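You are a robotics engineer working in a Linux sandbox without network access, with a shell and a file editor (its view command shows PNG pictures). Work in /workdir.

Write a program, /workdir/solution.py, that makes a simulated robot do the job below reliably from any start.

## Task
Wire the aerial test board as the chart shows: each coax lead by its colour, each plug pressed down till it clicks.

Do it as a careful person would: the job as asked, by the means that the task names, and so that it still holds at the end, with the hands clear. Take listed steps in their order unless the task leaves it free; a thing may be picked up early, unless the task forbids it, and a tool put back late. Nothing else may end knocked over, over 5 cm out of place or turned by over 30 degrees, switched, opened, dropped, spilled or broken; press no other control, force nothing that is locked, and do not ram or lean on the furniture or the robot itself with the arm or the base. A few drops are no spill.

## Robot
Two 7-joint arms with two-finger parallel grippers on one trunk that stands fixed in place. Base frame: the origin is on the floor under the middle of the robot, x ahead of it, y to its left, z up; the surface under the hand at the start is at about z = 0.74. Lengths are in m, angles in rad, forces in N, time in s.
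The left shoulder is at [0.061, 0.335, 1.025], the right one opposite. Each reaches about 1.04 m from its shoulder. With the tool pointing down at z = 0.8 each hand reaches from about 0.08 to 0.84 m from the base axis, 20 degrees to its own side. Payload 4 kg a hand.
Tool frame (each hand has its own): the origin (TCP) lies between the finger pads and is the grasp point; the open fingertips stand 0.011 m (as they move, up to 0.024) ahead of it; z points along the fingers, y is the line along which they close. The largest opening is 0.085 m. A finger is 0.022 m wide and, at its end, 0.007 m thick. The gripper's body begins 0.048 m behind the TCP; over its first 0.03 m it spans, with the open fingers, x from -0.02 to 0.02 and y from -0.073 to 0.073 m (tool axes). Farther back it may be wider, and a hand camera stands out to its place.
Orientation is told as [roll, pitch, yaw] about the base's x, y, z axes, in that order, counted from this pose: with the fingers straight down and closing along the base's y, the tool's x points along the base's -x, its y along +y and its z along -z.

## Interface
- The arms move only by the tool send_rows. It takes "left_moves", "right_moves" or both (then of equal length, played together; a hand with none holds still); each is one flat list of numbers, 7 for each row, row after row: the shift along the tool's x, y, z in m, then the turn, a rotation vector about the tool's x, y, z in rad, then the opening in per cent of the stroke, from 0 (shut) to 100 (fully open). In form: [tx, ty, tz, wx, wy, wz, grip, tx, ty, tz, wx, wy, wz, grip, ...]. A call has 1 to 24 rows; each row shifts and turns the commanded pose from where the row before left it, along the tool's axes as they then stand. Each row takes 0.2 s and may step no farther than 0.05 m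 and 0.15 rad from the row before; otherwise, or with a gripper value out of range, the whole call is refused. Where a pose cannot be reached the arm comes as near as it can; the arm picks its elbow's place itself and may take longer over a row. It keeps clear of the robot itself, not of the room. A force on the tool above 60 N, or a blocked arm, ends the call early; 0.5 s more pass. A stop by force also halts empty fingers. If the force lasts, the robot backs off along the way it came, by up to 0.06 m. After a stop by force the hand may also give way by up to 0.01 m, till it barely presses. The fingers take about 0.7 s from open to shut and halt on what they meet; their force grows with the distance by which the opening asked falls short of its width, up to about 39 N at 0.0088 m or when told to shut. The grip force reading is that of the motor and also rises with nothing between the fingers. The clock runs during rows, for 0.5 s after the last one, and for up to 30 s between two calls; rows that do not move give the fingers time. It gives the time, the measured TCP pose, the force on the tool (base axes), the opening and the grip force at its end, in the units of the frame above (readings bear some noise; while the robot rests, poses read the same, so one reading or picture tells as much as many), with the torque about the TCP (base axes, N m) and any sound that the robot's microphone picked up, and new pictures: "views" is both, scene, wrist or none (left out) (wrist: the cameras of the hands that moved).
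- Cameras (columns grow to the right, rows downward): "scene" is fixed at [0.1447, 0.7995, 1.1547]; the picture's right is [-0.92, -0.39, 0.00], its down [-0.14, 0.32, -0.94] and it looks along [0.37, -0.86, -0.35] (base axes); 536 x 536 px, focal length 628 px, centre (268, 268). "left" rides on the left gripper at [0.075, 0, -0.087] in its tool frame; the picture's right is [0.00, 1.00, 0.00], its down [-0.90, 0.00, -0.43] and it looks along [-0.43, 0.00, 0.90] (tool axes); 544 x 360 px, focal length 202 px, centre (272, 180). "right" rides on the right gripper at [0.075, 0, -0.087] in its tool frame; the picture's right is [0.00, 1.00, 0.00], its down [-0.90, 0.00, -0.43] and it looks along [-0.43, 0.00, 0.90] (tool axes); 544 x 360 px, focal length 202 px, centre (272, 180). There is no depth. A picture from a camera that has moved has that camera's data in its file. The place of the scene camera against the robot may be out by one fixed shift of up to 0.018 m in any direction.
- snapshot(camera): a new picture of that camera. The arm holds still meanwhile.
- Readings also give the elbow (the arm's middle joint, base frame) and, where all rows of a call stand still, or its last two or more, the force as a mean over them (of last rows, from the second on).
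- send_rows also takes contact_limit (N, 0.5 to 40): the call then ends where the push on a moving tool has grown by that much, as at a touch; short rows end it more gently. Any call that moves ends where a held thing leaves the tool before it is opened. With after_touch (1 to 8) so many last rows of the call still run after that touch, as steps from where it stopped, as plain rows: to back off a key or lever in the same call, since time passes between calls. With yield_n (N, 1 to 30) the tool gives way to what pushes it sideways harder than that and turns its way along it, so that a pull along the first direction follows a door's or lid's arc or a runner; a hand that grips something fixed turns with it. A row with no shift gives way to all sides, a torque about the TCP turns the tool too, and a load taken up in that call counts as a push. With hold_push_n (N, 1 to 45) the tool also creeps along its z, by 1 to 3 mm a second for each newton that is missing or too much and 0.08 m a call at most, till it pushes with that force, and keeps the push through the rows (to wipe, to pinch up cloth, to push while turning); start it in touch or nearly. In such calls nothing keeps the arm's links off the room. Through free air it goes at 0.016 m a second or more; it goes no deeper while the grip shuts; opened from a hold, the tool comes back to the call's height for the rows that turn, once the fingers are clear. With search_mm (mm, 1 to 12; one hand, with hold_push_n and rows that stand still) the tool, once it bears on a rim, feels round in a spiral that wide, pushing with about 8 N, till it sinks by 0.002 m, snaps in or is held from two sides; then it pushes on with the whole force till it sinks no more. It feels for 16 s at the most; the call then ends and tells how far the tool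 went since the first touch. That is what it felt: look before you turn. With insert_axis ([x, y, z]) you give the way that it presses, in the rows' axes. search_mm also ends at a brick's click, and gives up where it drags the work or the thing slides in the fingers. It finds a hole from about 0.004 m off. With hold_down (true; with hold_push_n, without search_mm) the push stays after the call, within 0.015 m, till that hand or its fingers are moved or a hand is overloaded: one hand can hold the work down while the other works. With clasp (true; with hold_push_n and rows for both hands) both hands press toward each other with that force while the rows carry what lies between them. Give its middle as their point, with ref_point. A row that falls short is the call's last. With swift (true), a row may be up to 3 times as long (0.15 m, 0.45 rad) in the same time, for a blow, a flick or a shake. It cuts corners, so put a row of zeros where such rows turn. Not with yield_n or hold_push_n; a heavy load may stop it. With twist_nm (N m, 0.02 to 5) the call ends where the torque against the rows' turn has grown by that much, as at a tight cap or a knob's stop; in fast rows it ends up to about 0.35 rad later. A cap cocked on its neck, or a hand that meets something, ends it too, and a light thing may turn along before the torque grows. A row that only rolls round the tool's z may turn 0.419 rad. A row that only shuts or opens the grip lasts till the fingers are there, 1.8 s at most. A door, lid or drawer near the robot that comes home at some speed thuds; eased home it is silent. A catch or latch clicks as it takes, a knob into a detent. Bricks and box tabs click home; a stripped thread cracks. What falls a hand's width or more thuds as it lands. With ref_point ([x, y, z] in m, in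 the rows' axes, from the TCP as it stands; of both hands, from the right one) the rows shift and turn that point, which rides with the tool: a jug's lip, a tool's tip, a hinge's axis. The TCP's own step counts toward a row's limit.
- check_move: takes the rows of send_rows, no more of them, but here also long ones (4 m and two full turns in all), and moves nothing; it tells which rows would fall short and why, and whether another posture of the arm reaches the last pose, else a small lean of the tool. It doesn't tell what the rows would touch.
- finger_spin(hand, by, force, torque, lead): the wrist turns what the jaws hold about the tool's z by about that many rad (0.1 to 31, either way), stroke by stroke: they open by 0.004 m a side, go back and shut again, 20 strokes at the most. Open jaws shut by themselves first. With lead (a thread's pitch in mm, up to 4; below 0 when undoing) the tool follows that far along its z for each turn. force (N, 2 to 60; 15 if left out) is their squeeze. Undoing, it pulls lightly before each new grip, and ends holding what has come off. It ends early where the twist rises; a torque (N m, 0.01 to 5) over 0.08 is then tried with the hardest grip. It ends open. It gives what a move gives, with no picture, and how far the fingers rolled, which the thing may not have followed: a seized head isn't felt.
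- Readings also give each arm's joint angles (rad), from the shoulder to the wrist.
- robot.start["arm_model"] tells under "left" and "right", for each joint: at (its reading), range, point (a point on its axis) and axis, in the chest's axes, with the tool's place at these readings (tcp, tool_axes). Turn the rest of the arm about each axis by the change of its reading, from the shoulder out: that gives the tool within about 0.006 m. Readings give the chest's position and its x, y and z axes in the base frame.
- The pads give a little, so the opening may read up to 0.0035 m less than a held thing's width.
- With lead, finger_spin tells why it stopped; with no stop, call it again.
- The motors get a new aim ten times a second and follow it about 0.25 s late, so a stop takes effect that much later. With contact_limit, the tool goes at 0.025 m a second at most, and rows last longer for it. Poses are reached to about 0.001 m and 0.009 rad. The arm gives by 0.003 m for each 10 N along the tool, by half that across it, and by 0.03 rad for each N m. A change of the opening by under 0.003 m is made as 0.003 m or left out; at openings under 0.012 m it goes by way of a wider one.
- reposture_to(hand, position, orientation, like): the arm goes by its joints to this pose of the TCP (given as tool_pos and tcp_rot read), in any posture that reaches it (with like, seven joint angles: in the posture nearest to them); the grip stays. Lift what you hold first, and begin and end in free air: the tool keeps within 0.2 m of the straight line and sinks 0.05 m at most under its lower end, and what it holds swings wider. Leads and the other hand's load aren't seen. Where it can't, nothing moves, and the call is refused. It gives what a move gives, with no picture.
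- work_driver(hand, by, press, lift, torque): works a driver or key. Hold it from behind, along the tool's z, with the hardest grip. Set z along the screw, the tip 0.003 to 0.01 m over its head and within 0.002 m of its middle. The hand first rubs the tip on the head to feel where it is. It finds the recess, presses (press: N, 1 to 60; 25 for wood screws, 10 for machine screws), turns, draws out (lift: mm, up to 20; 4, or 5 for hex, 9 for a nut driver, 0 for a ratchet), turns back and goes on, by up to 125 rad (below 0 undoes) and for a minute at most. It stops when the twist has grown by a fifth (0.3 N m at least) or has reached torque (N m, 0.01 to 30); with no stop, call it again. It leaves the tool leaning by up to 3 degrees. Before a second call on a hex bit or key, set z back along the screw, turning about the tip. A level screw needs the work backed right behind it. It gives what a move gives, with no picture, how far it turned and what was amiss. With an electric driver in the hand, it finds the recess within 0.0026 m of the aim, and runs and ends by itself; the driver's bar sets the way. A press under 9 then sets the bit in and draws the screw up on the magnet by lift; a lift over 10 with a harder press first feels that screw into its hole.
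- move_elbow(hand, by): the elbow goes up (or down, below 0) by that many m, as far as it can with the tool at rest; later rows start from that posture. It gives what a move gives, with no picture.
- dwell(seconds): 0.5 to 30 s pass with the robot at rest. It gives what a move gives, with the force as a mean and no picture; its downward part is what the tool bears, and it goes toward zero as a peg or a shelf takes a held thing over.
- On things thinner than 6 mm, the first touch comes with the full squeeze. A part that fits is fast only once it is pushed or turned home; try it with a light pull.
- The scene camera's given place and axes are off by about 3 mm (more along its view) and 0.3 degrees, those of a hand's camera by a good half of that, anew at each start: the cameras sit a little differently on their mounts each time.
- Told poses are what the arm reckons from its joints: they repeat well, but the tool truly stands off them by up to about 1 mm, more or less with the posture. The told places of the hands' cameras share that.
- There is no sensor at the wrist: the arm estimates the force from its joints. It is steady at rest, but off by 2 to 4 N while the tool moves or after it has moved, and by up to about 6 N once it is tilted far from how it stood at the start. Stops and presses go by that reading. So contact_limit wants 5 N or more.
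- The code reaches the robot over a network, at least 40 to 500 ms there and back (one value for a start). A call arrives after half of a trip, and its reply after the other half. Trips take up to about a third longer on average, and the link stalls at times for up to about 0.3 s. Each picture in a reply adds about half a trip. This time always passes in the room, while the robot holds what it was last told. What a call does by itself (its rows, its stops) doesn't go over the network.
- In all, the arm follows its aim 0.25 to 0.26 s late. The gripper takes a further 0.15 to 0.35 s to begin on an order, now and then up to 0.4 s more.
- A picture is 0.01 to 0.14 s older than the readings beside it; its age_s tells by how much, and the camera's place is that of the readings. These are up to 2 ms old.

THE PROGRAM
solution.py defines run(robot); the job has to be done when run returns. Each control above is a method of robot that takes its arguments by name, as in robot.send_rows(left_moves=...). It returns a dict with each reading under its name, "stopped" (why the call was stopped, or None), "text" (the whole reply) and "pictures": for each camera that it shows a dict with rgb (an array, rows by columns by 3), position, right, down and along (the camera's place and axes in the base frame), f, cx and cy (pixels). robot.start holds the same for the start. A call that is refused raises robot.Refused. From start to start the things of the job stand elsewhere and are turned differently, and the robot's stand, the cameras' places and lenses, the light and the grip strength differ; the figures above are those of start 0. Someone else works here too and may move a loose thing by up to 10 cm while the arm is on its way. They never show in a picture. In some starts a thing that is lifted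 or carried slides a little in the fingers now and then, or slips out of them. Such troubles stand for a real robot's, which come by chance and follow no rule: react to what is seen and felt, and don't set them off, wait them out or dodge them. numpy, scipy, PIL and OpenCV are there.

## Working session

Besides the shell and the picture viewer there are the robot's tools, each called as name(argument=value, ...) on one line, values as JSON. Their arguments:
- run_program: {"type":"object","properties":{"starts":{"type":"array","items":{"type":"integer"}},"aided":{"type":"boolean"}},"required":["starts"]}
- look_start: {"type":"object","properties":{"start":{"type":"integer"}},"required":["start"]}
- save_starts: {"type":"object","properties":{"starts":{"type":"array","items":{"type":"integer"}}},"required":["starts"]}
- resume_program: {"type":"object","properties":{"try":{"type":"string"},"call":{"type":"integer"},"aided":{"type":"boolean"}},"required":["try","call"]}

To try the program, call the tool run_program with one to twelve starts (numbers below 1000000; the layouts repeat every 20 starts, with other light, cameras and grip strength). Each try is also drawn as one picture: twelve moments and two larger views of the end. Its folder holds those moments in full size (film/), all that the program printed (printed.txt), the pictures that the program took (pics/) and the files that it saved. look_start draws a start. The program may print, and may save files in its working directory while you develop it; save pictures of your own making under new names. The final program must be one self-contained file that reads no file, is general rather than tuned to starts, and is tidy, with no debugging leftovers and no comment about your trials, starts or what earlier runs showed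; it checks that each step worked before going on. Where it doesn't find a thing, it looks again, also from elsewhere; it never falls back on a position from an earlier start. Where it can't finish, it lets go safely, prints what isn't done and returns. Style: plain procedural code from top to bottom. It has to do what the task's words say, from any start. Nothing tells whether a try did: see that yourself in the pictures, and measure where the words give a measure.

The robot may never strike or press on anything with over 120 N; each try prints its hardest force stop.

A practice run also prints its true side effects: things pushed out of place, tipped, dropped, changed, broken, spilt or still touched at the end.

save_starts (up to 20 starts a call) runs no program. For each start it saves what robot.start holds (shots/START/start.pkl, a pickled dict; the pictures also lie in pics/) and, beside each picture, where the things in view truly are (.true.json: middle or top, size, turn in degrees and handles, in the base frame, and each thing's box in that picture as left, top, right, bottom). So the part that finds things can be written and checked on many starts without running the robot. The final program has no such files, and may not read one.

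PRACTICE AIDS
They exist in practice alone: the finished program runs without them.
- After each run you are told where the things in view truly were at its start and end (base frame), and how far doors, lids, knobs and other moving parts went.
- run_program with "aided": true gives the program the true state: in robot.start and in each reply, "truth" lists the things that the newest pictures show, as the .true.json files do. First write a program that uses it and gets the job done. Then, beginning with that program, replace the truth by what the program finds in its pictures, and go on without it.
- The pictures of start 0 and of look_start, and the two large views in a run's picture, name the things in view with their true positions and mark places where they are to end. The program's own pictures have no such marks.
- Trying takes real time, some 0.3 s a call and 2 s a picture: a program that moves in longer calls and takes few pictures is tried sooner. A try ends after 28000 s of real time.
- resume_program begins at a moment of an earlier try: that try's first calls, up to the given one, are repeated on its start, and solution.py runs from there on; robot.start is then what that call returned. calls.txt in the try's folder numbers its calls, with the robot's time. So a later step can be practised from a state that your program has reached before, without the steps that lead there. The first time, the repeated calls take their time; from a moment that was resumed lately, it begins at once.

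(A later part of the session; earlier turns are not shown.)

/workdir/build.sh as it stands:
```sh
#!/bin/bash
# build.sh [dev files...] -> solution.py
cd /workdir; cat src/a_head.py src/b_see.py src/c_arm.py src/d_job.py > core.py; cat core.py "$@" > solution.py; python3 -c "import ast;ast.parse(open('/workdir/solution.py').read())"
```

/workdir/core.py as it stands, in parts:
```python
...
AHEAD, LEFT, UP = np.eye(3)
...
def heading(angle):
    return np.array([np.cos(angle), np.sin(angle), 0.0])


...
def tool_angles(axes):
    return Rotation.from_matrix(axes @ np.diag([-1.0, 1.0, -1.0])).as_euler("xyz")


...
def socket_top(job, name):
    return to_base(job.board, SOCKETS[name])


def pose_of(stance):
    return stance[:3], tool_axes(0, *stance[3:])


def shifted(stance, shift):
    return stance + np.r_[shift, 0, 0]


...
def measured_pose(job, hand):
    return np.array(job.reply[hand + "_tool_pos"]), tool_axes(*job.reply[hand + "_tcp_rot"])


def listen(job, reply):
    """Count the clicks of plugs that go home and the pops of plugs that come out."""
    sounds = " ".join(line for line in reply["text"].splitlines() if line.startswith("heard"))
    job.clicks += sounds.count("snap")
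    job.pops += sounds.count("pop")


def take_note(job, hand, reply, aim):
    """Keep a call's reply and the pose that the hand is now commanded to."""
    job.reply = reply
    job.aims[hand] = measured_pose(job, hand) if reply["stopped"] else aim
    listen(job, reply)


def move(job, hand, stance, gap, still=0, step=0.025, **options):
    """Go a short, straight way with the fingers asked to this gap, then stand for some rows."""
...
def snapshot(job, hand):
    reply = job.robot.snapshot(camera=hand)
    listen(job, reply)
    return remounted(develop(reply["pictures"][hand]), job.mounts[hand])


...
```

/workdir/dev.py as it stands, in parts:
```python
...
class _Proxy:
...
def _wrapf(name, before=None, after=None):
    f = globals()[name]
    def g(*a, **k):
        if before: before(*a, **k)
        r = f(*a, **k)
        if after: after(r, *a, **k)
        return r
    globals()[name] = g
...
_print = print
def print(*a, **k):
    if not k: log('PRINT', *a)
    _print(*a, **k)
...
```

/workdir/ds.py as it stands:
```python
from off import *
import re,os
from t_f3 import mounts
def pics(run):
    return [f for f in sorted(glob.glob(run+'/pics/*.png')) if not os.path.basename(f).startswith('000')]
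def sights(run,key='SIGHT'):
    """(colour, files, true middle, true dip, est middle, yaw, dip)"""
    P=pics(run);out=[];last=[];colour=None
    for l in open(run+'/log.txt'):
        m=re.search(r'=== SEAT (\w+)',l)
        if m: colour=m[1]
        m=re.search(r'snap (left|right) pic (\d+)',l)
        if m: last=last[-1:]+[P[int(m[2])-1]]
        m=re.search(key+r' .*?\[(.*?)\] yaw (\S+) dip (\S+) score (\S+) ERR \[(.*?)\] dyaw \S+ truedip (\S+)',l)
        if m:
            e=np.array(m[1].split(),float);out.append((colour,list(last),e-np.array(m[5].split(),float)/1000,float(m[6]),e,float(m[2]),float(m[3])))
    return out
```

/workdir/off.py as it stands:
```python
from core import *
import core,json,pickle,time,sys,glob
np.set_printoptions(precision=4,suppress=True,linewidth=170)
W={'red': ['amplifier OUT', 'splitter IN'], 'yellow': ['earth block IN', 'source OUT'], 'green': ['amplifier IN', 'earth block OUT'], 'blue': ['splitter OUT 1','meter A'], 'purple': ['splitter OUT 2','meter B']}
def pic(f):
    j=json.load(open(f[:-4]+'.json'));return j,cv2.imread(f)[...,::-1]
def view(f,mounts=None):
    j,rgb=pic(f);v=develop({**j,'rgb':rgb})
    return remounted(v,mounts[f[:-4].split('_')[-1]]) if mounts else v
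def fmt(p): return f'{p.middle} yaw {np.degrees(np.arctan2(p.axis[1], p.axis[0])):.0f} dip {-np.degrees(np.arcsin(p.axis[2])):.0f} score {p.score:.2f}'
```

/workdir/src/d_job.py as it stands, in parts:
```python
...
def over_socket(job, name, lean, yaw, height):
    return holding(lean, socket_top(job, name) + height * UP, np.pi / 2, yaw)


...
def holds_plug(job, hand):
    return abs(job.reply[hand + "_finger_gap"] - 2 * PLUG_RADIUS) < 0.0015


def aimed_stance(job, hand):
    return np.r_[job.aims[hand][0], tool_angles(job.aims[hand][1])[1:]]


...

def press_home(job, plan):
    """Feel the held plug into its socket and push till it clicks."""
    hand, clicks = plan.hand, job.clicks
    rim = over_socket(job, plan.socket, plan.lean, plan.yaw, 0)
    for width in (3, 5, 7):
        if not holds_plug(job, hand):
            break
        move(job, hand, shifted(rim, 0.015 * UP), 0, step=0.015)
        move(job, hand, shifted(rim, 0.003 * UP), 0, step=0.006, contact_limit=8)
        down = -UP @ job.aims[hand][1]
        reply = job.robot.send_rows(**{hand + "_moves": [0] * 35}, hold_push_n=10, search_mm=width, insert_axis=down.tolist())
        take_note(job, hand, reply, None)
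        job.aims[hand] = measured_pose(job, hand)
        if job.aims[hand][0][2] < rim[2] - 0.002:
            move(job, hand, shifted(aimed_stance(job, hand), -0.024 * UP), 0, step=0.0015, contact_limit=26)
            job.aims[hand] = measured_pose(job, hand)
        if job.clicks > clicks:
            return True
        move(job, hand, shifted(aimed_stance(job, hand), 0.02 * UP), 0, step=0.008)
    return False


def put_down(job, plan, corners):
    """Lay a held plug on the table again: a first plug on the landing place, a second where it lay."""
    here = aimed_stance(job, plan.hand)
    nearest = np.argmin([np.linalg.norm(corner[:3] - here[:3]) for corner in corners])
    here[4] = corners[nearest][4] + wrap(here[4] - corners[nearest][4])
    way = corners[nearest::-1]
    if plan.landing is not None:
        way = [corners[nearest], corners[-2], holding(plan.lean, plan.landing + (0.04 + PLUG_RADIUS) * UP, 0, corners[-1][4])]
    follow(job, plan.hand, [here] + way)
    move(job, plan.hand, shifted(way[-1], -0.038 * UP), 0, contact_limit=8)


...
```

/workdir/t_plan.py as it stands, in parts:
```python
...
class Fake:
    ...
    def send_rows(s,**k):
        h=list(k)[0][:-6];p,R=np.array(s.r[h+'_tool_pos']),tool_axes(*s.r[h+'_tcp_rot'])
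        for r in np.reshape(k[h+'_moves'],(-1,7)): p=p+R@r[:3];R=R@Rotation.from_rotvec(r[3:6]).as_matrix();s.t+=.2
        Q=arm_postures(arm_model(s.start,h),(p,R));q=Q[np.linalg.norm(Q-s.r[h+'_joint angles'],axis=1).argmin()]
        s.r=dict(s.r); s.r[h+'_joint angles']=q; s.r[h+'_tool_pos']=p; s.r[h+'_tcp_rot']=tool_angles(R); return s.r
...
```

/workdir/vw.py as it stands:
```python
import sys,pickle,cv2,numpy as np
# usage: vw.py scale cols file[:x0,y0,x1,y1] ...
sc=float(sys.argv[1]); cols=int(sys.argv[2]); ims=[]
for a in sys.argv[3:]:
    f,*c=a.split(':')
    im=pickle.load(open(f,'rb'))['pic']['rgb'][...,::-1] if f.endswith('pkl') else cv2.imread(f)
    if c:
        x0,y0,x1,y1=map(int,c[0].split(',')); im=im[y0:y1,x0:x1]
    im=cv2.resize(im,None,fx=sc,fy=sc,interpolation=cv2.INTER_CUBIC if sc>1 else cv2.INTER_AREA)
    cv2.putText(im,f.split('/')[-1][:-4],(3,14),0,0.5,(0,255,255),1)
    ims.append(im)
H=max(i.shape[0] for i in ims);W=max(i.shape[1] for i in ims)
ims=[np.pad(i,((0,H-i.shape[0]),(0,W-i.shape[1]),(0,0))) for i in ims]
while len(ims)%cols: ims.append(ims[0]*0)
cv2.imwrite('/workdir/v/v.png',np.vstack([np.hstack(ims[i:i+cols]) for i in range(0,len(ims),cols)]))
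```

```bash
cd /workdir; sed -n '/#353\]/,/#402\]/p' runs/012_start1/log.txt | grep -v "snap \|OTHER" | sed 's/Q \[.*//' | cut -c1-260 | tail -32; python3 - <<'E'
from ds import *
P=pics('runs/012_start1')
import re
for l in open('runs/012_start1/log.txt'):
    if re.search(r'#37[0-9]\] +snap',l): print(l.strip(),P[int(re.search(r'pic (\d+)',l)[1])-1])
E
```

```text
[ 649.5 #374]    send l [0.4004, 0.1084, 0.8186] [  0. -59.  15.] F [3.2, -1.6, -1.0] gap 0.0147   
[ 660.1 #375]    send l [0.403, 0.1092, 0.8094] [  1. -61.  15.] F [2.0, -2.6, -2.1] gap 0.0147  the left tool went since the first touch: [0.0024, 0.0002, -0.0034] | stopped in row 5 (left hand): it sank and bears again, or is held from two sides; the command
[ 662.8 #376]    send l [0.4033, 0.1095, 0.8083] [ -0. -61.  16.] F [2.6, -2.4, -1.1] gap 0.0147  stopped in row 11 (left hand): the force on the tool changed by as much as was asked; the commanded pose now lies on the row's line, as far along as the tool got 
[ 664.0 #377]    send l [0.4035, 0.1099, 0.8284] [  0. -61.  16.] F [2.7, -1.9, -3.1] gap 0.0147   
[ 664.8 #378]    send l [0.4004, 0.1081, 0.8312] [  0. -58.  15.] F [3.7, -1.8, -2.6] gap 0.0147   
[ 665.9 #379]    send l [0.4007, 0.1081, 0.819] [  0. -58.  15.] F [2.9, -1.6, -0.4] gap 0.0147   
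[ 675.4 #380]    send l [0.405, 0.1101, 0.8109] [  0. -60.  15.] F [2.6, -2.4, -2.0] gap 0.0147  the left tool went since the first touch: [0.0043, 0.0019, -0.0039] | stopped in row 5 (left hand): it sank and bears again, or is held from two sides; the command
[ 678.1 #381]    send l [0.405, 0.11, 0.8098] [  0. -60.  15.] F [3.2, -2.2, -0.4] gap 0.0147  stopped in row 11 (left hand): the force on the tool changed by as much as was asked; the commanded pose now lies on the row's line, as far along as the tool got 
[ 679.3 #382]    send l [0.4047, 0.1108, 0.8294] [  0. -59.  15.] F [3.1, -0.6, -2.4] gap 0.0147   
[ 680.1 #383]    send l [0.4008, 0.1083, 0.8307] [ -0. -58.  15.] F [3.9, -0.9, -1.4] gap 0.0147   
[ 681.3 #384]    send l [0.4007, 0.1085, 0.8189] [ -0. -58.  15.] F [2.9, -1.6, -0.3] gap 0.0147   
[ 696.9 #385]    send l [0.4076, 0.1106, 0.8103] [ -2. -61.  20.] F [4.2, -0.9, 0.9] gap 0.0147  the left tool went since the first touch: [0.0071, 0.0017, -0.004] | stopped in row 5 (left hand): it sank and bears again, or is held from two sides; the commande
[ 699.7 #386]    send l [0.4075, 0.1101, 0.8097] [ -1. -61.  20.] F [3.9, -0.4, 1.9] gap 0.0147  stopped in row 11 (left hand): the force on the tool changed by as much as was asked; the commanded pose now lies on the row's line, as far along as the tool got 
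[ 700.9 #387]    send l [0.4073, 0.111, 0.829] [ -0. -60.  20.] F [3.0, -1.4, -3.2] gap 0.0147   
[ 700.9 #387] PRESSED False off [ 7.2  2.6 23.2]
[ 702.4 #388]    repo l [0.4181, 0.1267, 0.8701] [  0. -54.  15.] F [3.0, -2.6, -2.2] gap 0.0147   
[ 702.4 #389] INHAND off [-1.   0.4 -1.1] dip 66 want 85
[ 706.3 #390]    repo l [0.5063, 0.2166, 0.8901] [ -0. -30.  15.] F [0.2, -2.3, -1.2] gap 0.0147   
[ 706.3 #391] INHAND off [-1.3 -0.3 -0.9] dip 42 want 61
[ 710.6 #392]    repo l [0.587, 0.2822, 0.8275] [ 0. 16. 15.] F [-1.2, -2.3, 0.1] gap 0.0147   
[ 710.6 #393] INHAND off [-1.1 -0.  -1. ] dip -4 want 15
[ 713.2 #394]    repo l [0.6138, 0.3029, 0.8072] [-0. 31. 15.] F [-0.4, -2.5, 0.3] gap 0.0147   
[ 713.2 #395] INHAND off [-1.9  0.7 -0.6] dip -18 want 0
[ 715.5 #396]    send l [0.614, 0.3037, 0.7703] [-0. 31. 15.] F [-1.5, -2.9, 4.6] gap 0.0147   
[ 717.4 #397]    send l [0.6141, 0.3038, 0.7695] [ 0. 31. 15.] F [-0.9, -3.0, 1.8] gap 0.0315   
[ 718.9 #398]    send l [0.6363, 0.3102, 0.8076] [-0. 31. 15.] F [-1.4, -2.1, 0.9] gap 0.0315   
[ 720.4 #399]    send l [0.6362, 0.31, 0.8189] [-0. 31. 15.] F [-1.8, -2.4, 0.0] gap 0.0315  left hand out of reach, approached as far as the arm can: row 1 (row 1: joint 6 at its end (1 is at the shoulder); short by 0.013 m and 0.0 rad) 
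[ 722.4 #400]    send l [0.6361, 0.31, 0.8188] [-0. 31. 15.] F [-1.8, -2.4, 0.0] gap 0.0851   
[ 722.4 #401] AFTER [(array([0.58 , 0.316, 0.747]), -140.0, 0), (array([0.609, 0.299, 0.748]), -165.0, 0)]
[ 722.4 #401] PRINT green lead: the plug did not click
[ 722.4 #401] === SEAT green real 464
[ 725.9 #402]    repo l [0.5592, 0.366, 0.8846] [ 0. 17.  0.] F [0.2, -2.6, -1.1] gap 0.0851   
[ 646.8 #371]    snap scene pic 125 [] runs/012_start1/pics/406_scene.png
[ 646.8 #372]    snap left pic 126 [] runs/012_start1/pics/407_left.png
```

```bash
cd /workdir; sed -n '/#344\]/,/#374\]/p' runs/012_start1/log.txt | grep "INHAND\|OTHER" | cut -c1-150; python3 vw.py 2 2 runs/012_start1/pics/407_left.png:122,100,422,340 runs/012_start1/pics/406_scene.png:100,230,400,470 runs/012_start1/pics/394_left.png:122,100,422,340 runs/012_start1/pics/388_left.png:122,60,422,300; ls runs/012_start1/pics/39*png
```

```text
[ 631.7 #359] OTHER [0.44  0.255 0.748] rel [-0.0085  0.0454 -0.0594] yaw -213.0 dip 0
[ 631.7 #359] INHAND off [ 0.2 -0.  -0.3] dip 0 want 0
[ 633.8 #361] OTHER [0.529 0.307 0.762] rel [ 0.0412  0.1385 -0.2381] yaw 50.0 dip 56
[ 633.8 #361] INHAND off [ 0.4 -0.3 -0.1] dip 18 want 19
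[ 635.3 #363] OTHER [0.538 0.22  0.822] rel [ 0.0987  0.0404 -0.2883] yaw 19.0 dip 88
[ 635.3 #363] INHAND off [-0.1  0.7  0.3] dip 29 want 31
[ 637.6 #365] OTHER [0.591 0.356 0.807] rel [ 0.0932  0.0561 -0.2777] yaw 68.0 dip 84
[ 637.6 #365] INHAND off [ 0.  -0.6 -0.3] dip 30 want 31
[ 641.0 #367] OTHER [0.589 0.319 0.764] rel [ 0.1018  0.0663 -0.1497] yaw -234.0 dip 66
[ 641.0 #367] INHAND off [-0.3  0.4 -0.1] dip 53 want 54
[ 645.5 #369] OTHER [0.523 0.264 0.763] rel [ 0.1368  0.1055 -0.1071] yaw -237.0 dip 61
[ 645.5 #369] INHAND off [ 0.8  0.6 -0. ] dip 83 want 85
[ 646.8 #371] OTHER [0.519 0.261 0.761] rel [ 0.1544  0.1171 -0.1046] yaw -237.0 dip 51
[ 646.8 #371] INHAND off [-0.2 -0.2 -0.2] dip 88 want 90
[ 646.8 #372] OTHER [0.519 0.261 0.761] rel [ 0.1544  0.1171 -0.1046] yaw -237.0 dip 51
[ 646.8 #372] INHAND off [-0.2 -0.2 -0.2] dip 88 want 90
runs/012_start1/pics/394_left.png
runs/012_start1/pics/396_scene.png
runs/012_start1/pics/398_scene.png
```

View /workdir/v/v.png

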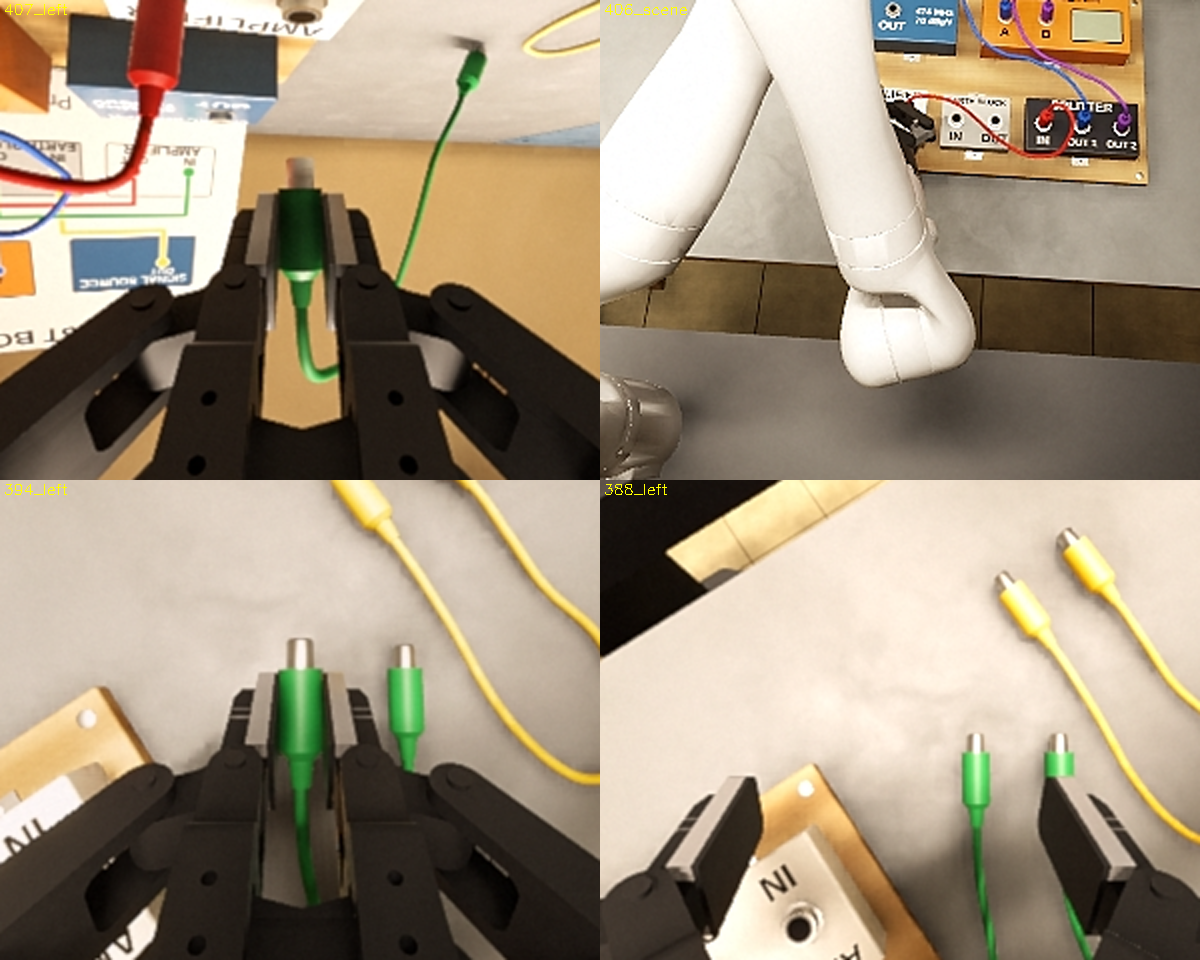

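```bash
cd /workdir; ls runs/012_start1/*.pkl | tr '\n' ' '; cat > x2.py <<'E'
def T(job,tag,hand='left',c='green'):
    r=job.robot.snapshot(camera=hand);listen(job,r);p,R=measured_pose(job,hand)
    t=min([t for t in r['truth'] if t['name']==c+' coax plug'],key=lambda t:np.linalg.norm(t['centre']-p))
    _print(tag,'tool',((p-job.rim[:3])*1000).round(1),np.degrees(tool_angles(R)).round(1),'plug',((t['centre']-job.top)*1000).round(1),'tilt',t['tilt'],'F',job.reply[hand+'_ft_force'],'M',job.reply[hand+'_wrist_torque'],'grip',job.reply[hand+'_grasp_force'],'clicks',job.clicks-job.c0)
def run(robot):
    state,_=_pickle.load(open('/workdir/runs/012_start1/state_335.pkl','rb'));job=SimpleNamespace(robot=_Proxy(robot),**state);job.c0=job.clicks
    hand='left';job.top=socket_top(job,'amplifier IN');rim=job.rim=over_socket(job,'amplifier IN',np.radians(31),np.radians(15),0)
    job.aims[hand]=pose_of(shifted(rim,0.05*UP))
    exp(job,hand,rim)
def search(job,hand,n,w):
    down = -UP @ job.aims[hand][1]
    reply = job.robot.send_rows(**{hand + "_moves": [0] * 35}, hold_push_n=n, search_mm=w, insert_axis=down.tolist())
    take_note(job, hand, reply, None);job.aims[hand] = measured_pose(job, hand)
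E
cat > x3.py <<'E'
def exp(job,hand,rim):
    move(job, hand, shifted(rim, 0.015 * UP), 0, step=0.015)
    move(job, hand, shifted(rim, 0.003 * UP), 0, step=0.006, contact_limit=8);T(job,'over')
    search(job,hand,10,3);T(job,'searched')
    s=aimed_stance(job,hand)
    for d in (3,6,9,12,15,18):
        move(job,hand,shifted(s,-d*.001*UP),0,step=0.0015,still=3);T(job,f'down {d}')
E
./build.sh dev.py x2.py x3.py
```

```text
runs/012_start1/state_120.pkl runs/012_start1/state_157.pkl runs/012_start1/state_197.pkl runs/012_start1/state_23.pkl runs/012_start1/state_230.pkl runs/012_start1/state_258.pkl runs/012_start1/state_297.pkl runs/012_start1/state_335.pkl runs/012_start1/state_401.pkl runs/012_start1/state_405.pkl runs/012_start1/state_409.pkl runs/012_start1/state_413.pkl runs/012_start1/state_417.pkl runs/012_start1/state_421.pkl runs/012_start1/state_425.pkl runs/012_start1/state_75.pkl 
```

resume_program(try="012_start1", call=372, aided=true)

```text
start 1: the program ran to its end; ended at 672 s after 17 calls; force stops 0; side effects: rig green lead b is still touched; picture: runs/013_start1/film.png
truly, at the start (base frame, m): yellow coax lead middle [0.454, 0.316, 0.743]; yellow coax plug middle [0.354, 0.335, 0.747], turned -89.0 degrees; yellow coax plug middle [0.355, 0.292, 0.747], turned -89.0 degrees; green coax lead middle [0.516, 0.19, 0.743]; green coax plug middle [0.44, 0.253, 0.747], turned -124.0 degrees; green coax plug middle [0.415, 0.217, 0.747], turned -124.0 degrees; red coax lead middle [0.479, 0.444, 0.743]; red coax plug middle [0.377, 0.444, 0.747], turned -77.0 degrees; red coax plug middle [0.386, 0.401, 0.747], turned -77.0 degrees; blue coax lead middle [0.387, -0.272, 0.743]; blue coax plug middle [0.289,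 -0.243, 0.747], turned -95.0 degrees; blue coax plug middle [0.286, -0.286, 0.747], turned -95.0 degrees; purple coax lead middle [0.516, -0.265, 0.743]; purple coax plug middle [0.415, -0.28, 0.747], turned -68.0 degrees; purple coax plug middle [0.432, -0.32, 0.747], turned -70.0 degrees; wiring chart middle [0.736, -0.088, 0.873], turned -94.0 degrees
truly, at the end (base frame, m): yellow coax lead middle [0.454, 0.316, 0.743]; yellow coax plug middle [0.354, 0.335, 0.747], turned -89.0 degrees; yellow coax plug middle [0.355, 0.292, 0.747], turned -89.0 degrees; green coax lead middle [0.514, 0.122, 0.824]; green coax plug middle [0.511, 0.219, 0.752], turned -175.0 degrees; green coax plug middle [0.422, 0.115, 0.801], turned -82.0 degrees; red coax lead middle [0.399, -0.046, 0.824]; red coax plug middle [0.42, -0.094, 0.794], turned -128.0 degrees; red coax plug middle [0.419, 0.067, 0.798], turned -58.0 degrees; blue coax lead middle [0.501, -0.051, 0.837]; blue coax plug middle [0.421, -0.138, 0.795], turned -115.0 degrees; blue coax plug middle [0.55, -0.041, 0.813], turned -124.0 degrees; purple coax lead middle [0.502, -0.102, 0.83]; purple coax plug middle [0.42, -0.183, 0.795], turned -128.0 degrees; purple coax plug middle [0.551, -0.092, 0.813], turned -123.0 degrees; wiring chart middle [0.736, -0.088, 0.873], turned -94.0 degrees
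over tool [0.1 0.6 3.1] [  0.  -59.   14.9] plug [-0.2  0.5 27. ] tilt 2 F [3.2, -1.5, -1.0] M [0.08, -0.08, 0.42] grip 44.1 clicks 0
searched tool [ 3.   0.6 -6.1] [  1.1 -60.7  14.9] plug [ 2.8  1.5 19. ] tilt 6 F [3.2, -1.8, -2.4] M [0.1, -0.27, 0.56] grip 43.7 clicks 0
down 3 tool [ 2.8  1.1 -6.1] [  0.2 -60.9  14.5] plug [ 2.8  1.5 19. ] tilt 6 F [1.7, -0.3, 5.1] M [0.18, -0.29, 0.55] grip 43.5 clicks 0
down 6 tool [ 2.5  1.2 -6.4] [ -0.4 -61.3  15.2] plug [ 2.8  1.5 19. ] tilt 5 F [-1.7, 0.7, 12.9] M [0.13, -0.28, 0.5] grip 44.1 clicks 0
down 9 tool [ 2.3  1.  -7.2] [ -0.3 -61.7  15.2] plug [ 2.8  1.5 18. ] tilt 5 F [-3.6, 2.4, 18.8] M [0.2, -0.34, 0.46] grip 44.3 clicks 0
down 12 tool [ 2.6  1.1 -7.7] [ -0.6 -62.1  15.5] plug [ 2.8  1.5 18. ] tilt 6 F [-2.6, 2.5, 22.6] M [0.26, -0.41, 0.43] grip 43.9 clicks 0
down 15 tool [ 2.9  1.3 -8.7] [ -0.6 -62.5  15.6] plug [ 3.8  1.5 18. ] tilt 7 F [-3.0, 3.0, 27.5] M [0.39, -0.62, 0.48] grip 44.0 clicks 0
down 18 tool [  3.1   1.1 -11.2] [ -0.3 -62.6  15.3] plug [ 2.8  1.5 17. ] tilt 7 F [-3.5, 3.3, 30.0] M [0.32, -0.39, 0.56] grip 44.6 clicks 0
```

```bash
cd /workdir; python3 - <<'E'
s=open('src/d_job.py').read()
a,b=s.index('def press_home('),s.index('def put_down(')
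s=s[:a]+'''def push_down(job, hand, depth, force):
    """Go straight down, slowly, till the push has grown by this force.  Returns the hand's height."""
    move(job, hand, shifted(aimed_stance(job, hand), -depth * UP), 0, step=0.0015, contact_limit=force)
    job.aims[hand] = measured_pose(job, hand)
    return job.aims[hand][0][2]


def feel_for_hole(job, hand, width):
    """Feel round for the socket's hole in a spiral of this many mm.  Returns the hand's height."""
    down = -UP @ job.aims[hand][1]
    reply = job.robot.send_rows(**{hand + "_moves": [0] * 35}, hold_push_n=9, search_mm=width, insert_axis=down.tolist())
    take_note(job, hand, reply, None)
    job.aims[hand] = measured_pose(job, hand)
    return job.aims[hand][0][2]


def rock_in(job, hand):
    """Lean on a plug that has stuck askew and rock it round, so that it passes through the upright."""
    turns = np.linspace(0, 1, 17)
    way = [(0, 0, -depth) for depth in (0, 0.004, 0.008)]
    way += [0.0035 * np.sin(np.pi * turn) * heading(5 * np.pi * turn) - 0.012 * UP for turn in turns] + [(0, 0, -0.004)]
    rows = np.c_[np.diff(way, axis=0) @ job.aims[hand][1], np.zeros((len(way) - 1, 4))]
    take_note(job, hand, job.robot.send_rows(**{hand + "_moves": rows.ravel().tolist()}), None)
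    job.aims[hand] = measured_pose(job, hand)


def press_home(job, plan):
    """Put the held plug into its socket, by feel if need be, and push till it clicks."""
    hand, clicks = plan.hand, job.clicks
    rim = over_socket(job, plan.socket, plan.lean, plan.yaw, 0)
    for width in (3, 5, 7):
        move(job, hand, shifted(rim, 0.015 * UP), 0, step=0.015)
        move(job, hand, shifted(rim, 0.005 * UP), 0, step=0.005, contact_limit=8)
        if not holds_plug(job, hand):
            break
        height = push_down(job, hand, 0.018, 8)
        if height > rim[2] - 0.0035:
            height = feel_for_hole(job, hand, width)
            move(job, hand, np.r_[(job.aims[hand][0][:2] + rim[:2]) / 2, height - 0.002, rim[3:]], 0)
        if height < rim[2] - 0.002:
            push_down(job, hand, 0.024, 25)
            if job.clicks == clicks:
                rock_in(job, hand)
        if job.clicks > clicks:
            return True
        move(job, hand, shifted(aimed_stance(job, hand), 0.02 * UP), 0, step=0.008)
    return False


'''+s[b:]
open('src/d_job.py','w').write(s)
E
cat > x3.py <<'E'
def exp(job,hand,rim):
    job.c0=job.clicks
    for n in ('push_down','feel_for_hole','rock_in'):
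        _wrapf(n,after=lambda r,job,*a,n=n:T(job,'  '+n[:4]+str(a[1:])))
    b=job.board.copy()
    for off in OFFS:
        job.board=b+np.r_[off,0]/1000;_print('OFF',off)
        plan=SimpleNamespace(hand=hand,socket='amplifier IN',lean=np.radians(31),yaw=np.radians(15))
        _print(press_home(job,plan))
        move(job,hand,shifted(aimed_stance(job,hand),0.03*UP),0,step=.008);move(job,hand,shifted(rim,0.02*UP),0);T(job,'out')
OFFS=[(0,0),(2,0),(-3,0),(0,2),(4,1)]
E
sed -i "s/,'M',job.reply\[hand+'_wrist_torque'\],'grip',job.reply\[hand+'_grasp_force'\]//; s/,'F',job.reply\[hand+'_ft_force'\]//" x2.py; ./build.sh dev.py x2.py x3.py
```

```text
(no output)
```

resume_program(try="012_start1", call=372, aided=true)

```text
start 1: the program ran to its end; ended at 721 s after 54 calls; force stops 0; side effects: rig green lead b is still touched; picture: runs/014_start1/film.png
truly, at the start (base frame, m): yellow coax lead middle [0.454, 0.316, 0.743]; yellow coax plug middle [0.354, 0.335, 0.747], turned -89.0 degrees; yellow coax plug middle [0.355, 0.292, 0.747], turned -89.0 degrees; green coax lead middle [0.516, 0.19, 0.743]; green coax plug middle [0.44, 0.253, 0.747], turned -124.0 degrees; green coax plug middle [0.415, 0.217, 0.747], turned -124.0 degrees; red coax lead middle [0.479, 0.444, 0.743]; red coax plug middle [0.377, 0.444, 0.747], turned -77.0 degrees; red coax plug middle [0.386, 0.401, 0.747], turned -77.0 degrees; blue coax lead middle [0.387, -0.272, 0.743]; blue coax plug middle [0.289, -0.243, 0.747], turned -95.0 degrees; blue coax plug middle [0.286, -0.286, 0.747], turned -95.0 degrees; purple coax lead middle [0.516, -0.265, 0.743]; purple coax plug middle [0.415, -0.28, 0.747], turned -68.0 degrees; purple coax plug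 middle [0.432, -0.32, 0.747], turned -70.0 degrees; wiring chart middle [0.736, -0.088, 0.873], turned -94.0 degrees
truly, at the end (base frame, m): yellow coax lead middle [0.454, 0.316, 0.743]; yellow coax plug middle [0.355, 0.292, 0.747], turned -89.0 degrees; green coax lead middle [0.505, 0.165, 0.863]; green coax plug middle [0.523, 0.257, 0.76], turned -172.0 degrees; green coax plug middle [0.422, 0.114, 0.828], turned -83.0 degrees; red coax lead middle [0.399, -0.046, 0.824]; red coax plug middle [0.42, -0.094, 0.794], turned -128.0 degrees; red coax plug middle [0.419, 0.067, 0.798], turned -58.0 degrees; blue coax lead middle [0.501, -0.051, 0.837]; blue coax plug middle [0.421, -0.138, 0.795], turned -115.0 degrees; blue coax plug middle [0.55, -0.041, 0.813], turned -124.0 degrees; purple coax lead middle [0.502, -0.102, 0.83]; purple coax plug middle [0.42, -0.183, 0.795], turned -128.0 degrees; purple coax plug middle [0.551, -0.092, 0.813], turned -123.0 degrees; wiring chart middle [0.736, -0.088, 0.873], turned -94.0 degrees
OFF (0, 0)
  push(0.018, 8) tool [ 0.3  0.5 -4.3] [  0.2 -59.6  14.9] plug [ 0.8  0.5 20. ] tilt 1 clicks 0
  push(0.024, 25) tool [ 0.4  0.5 -9.9] [  0.3 -59.4  14.9] plug [ 0.8  0.5 14. ] tilt 0 clicks 1
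True
out tool [-0.4 -0.2 19.5] [ -0.4 -58.9  15. ] plug [-0.2 -0.5 43. ] tilt 0 clicks 1
OFF (2, 0)
  push(0.018, 8) tool [ 1.5 -1.2  0.1] [ -0.9 -58.9  15.4] plug [ 1.8 -1.5 24. ] tilt 1 clicks 1
  feel(3,) tool [-0.9  0.8 -5.5] [ -1.4 -60.8  15.9] plug [-0.2  0.5 19. ] tilt 3 clicks 1
  push(0.024, 25) tool [  0.6   0.3 -10.2] [  0.1 -59.6  15.4] plug [ 0.8  0.5 14. ] tilt 1 clicks 2
True
out tool [ 1.2  1.  19.1] [ -0.5 -58.5  14.9] plug [ 0.8  0.5 43. ] tilt 0 clicks 2
OFF (-3, 0)
  push(0.018, 8) tool [-3.4 -0.1 -0.1] [ -0.2 -58.5  14.7] plug [-3.2 -0.5 24. ] tilt 0 clicks 2
  feel(3,) tool [ 0.5  0.3 -5.3] [  0.4 -60.4  14.4] plug [ 0.8  0.5 19. ] tilt 1 clicks 2
  push(0.024, 25) tool [  0.3   0.4 -10.5] [  0.  -60.8  14.8] plug [ 0.8  0.5 15. ] tilt 1 clicks 3
True
out tool [ 0.3 -0.9 20.6] [ -0.2 -59.1  15. ] plug [ 0.8 -0.5 45. ] tilt 1 clicks 3
OFF (0, 2)
  push(0.018, 8) tool [ 0.5  0.8 -5.2] [ -1.  -59.2  15.6] plug [ 0.8  0.5 19. ] tilt 1 clicks 3
  push(0.024, 25) tool [  0.1   0.5 -10.4] [ -0.4 -59.6  15.9] plug [ 0.8  0.5 14. ] tilt 1 clicks 4
True
out tool [ 0.1  0.9 20.5] [  1.  -58.4  14.1] plug [-0.2  1.5 45. ] tilt 0 clicks 4
OFF (4, 1)
  push(0.018, 8) tool [ 3.6  2.3 -0. ] [  1.1 -58.5  14.1] plug [ 3.8  2.5 24. ] tilt 0 clicks 4
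  feel(3,) tool [ 1.1  1.1 -6. ] [  0.  -59.4  14.1] plug [ 1.8  0.5 19. ] tilt 2 clicks 4
  push(0.024, 25) tool [  1.1   0.7 -10.2] [  0.1 -59.6  15.2] plug [ 1.8  0.5 15. ] tilt 2 clicks 5
True
out tool [ 2.2  0.5 19.5] [  0.2 -58.5  14.4] plug [ 2.8  0.5 44. ] tilt 3 clicks 5
```

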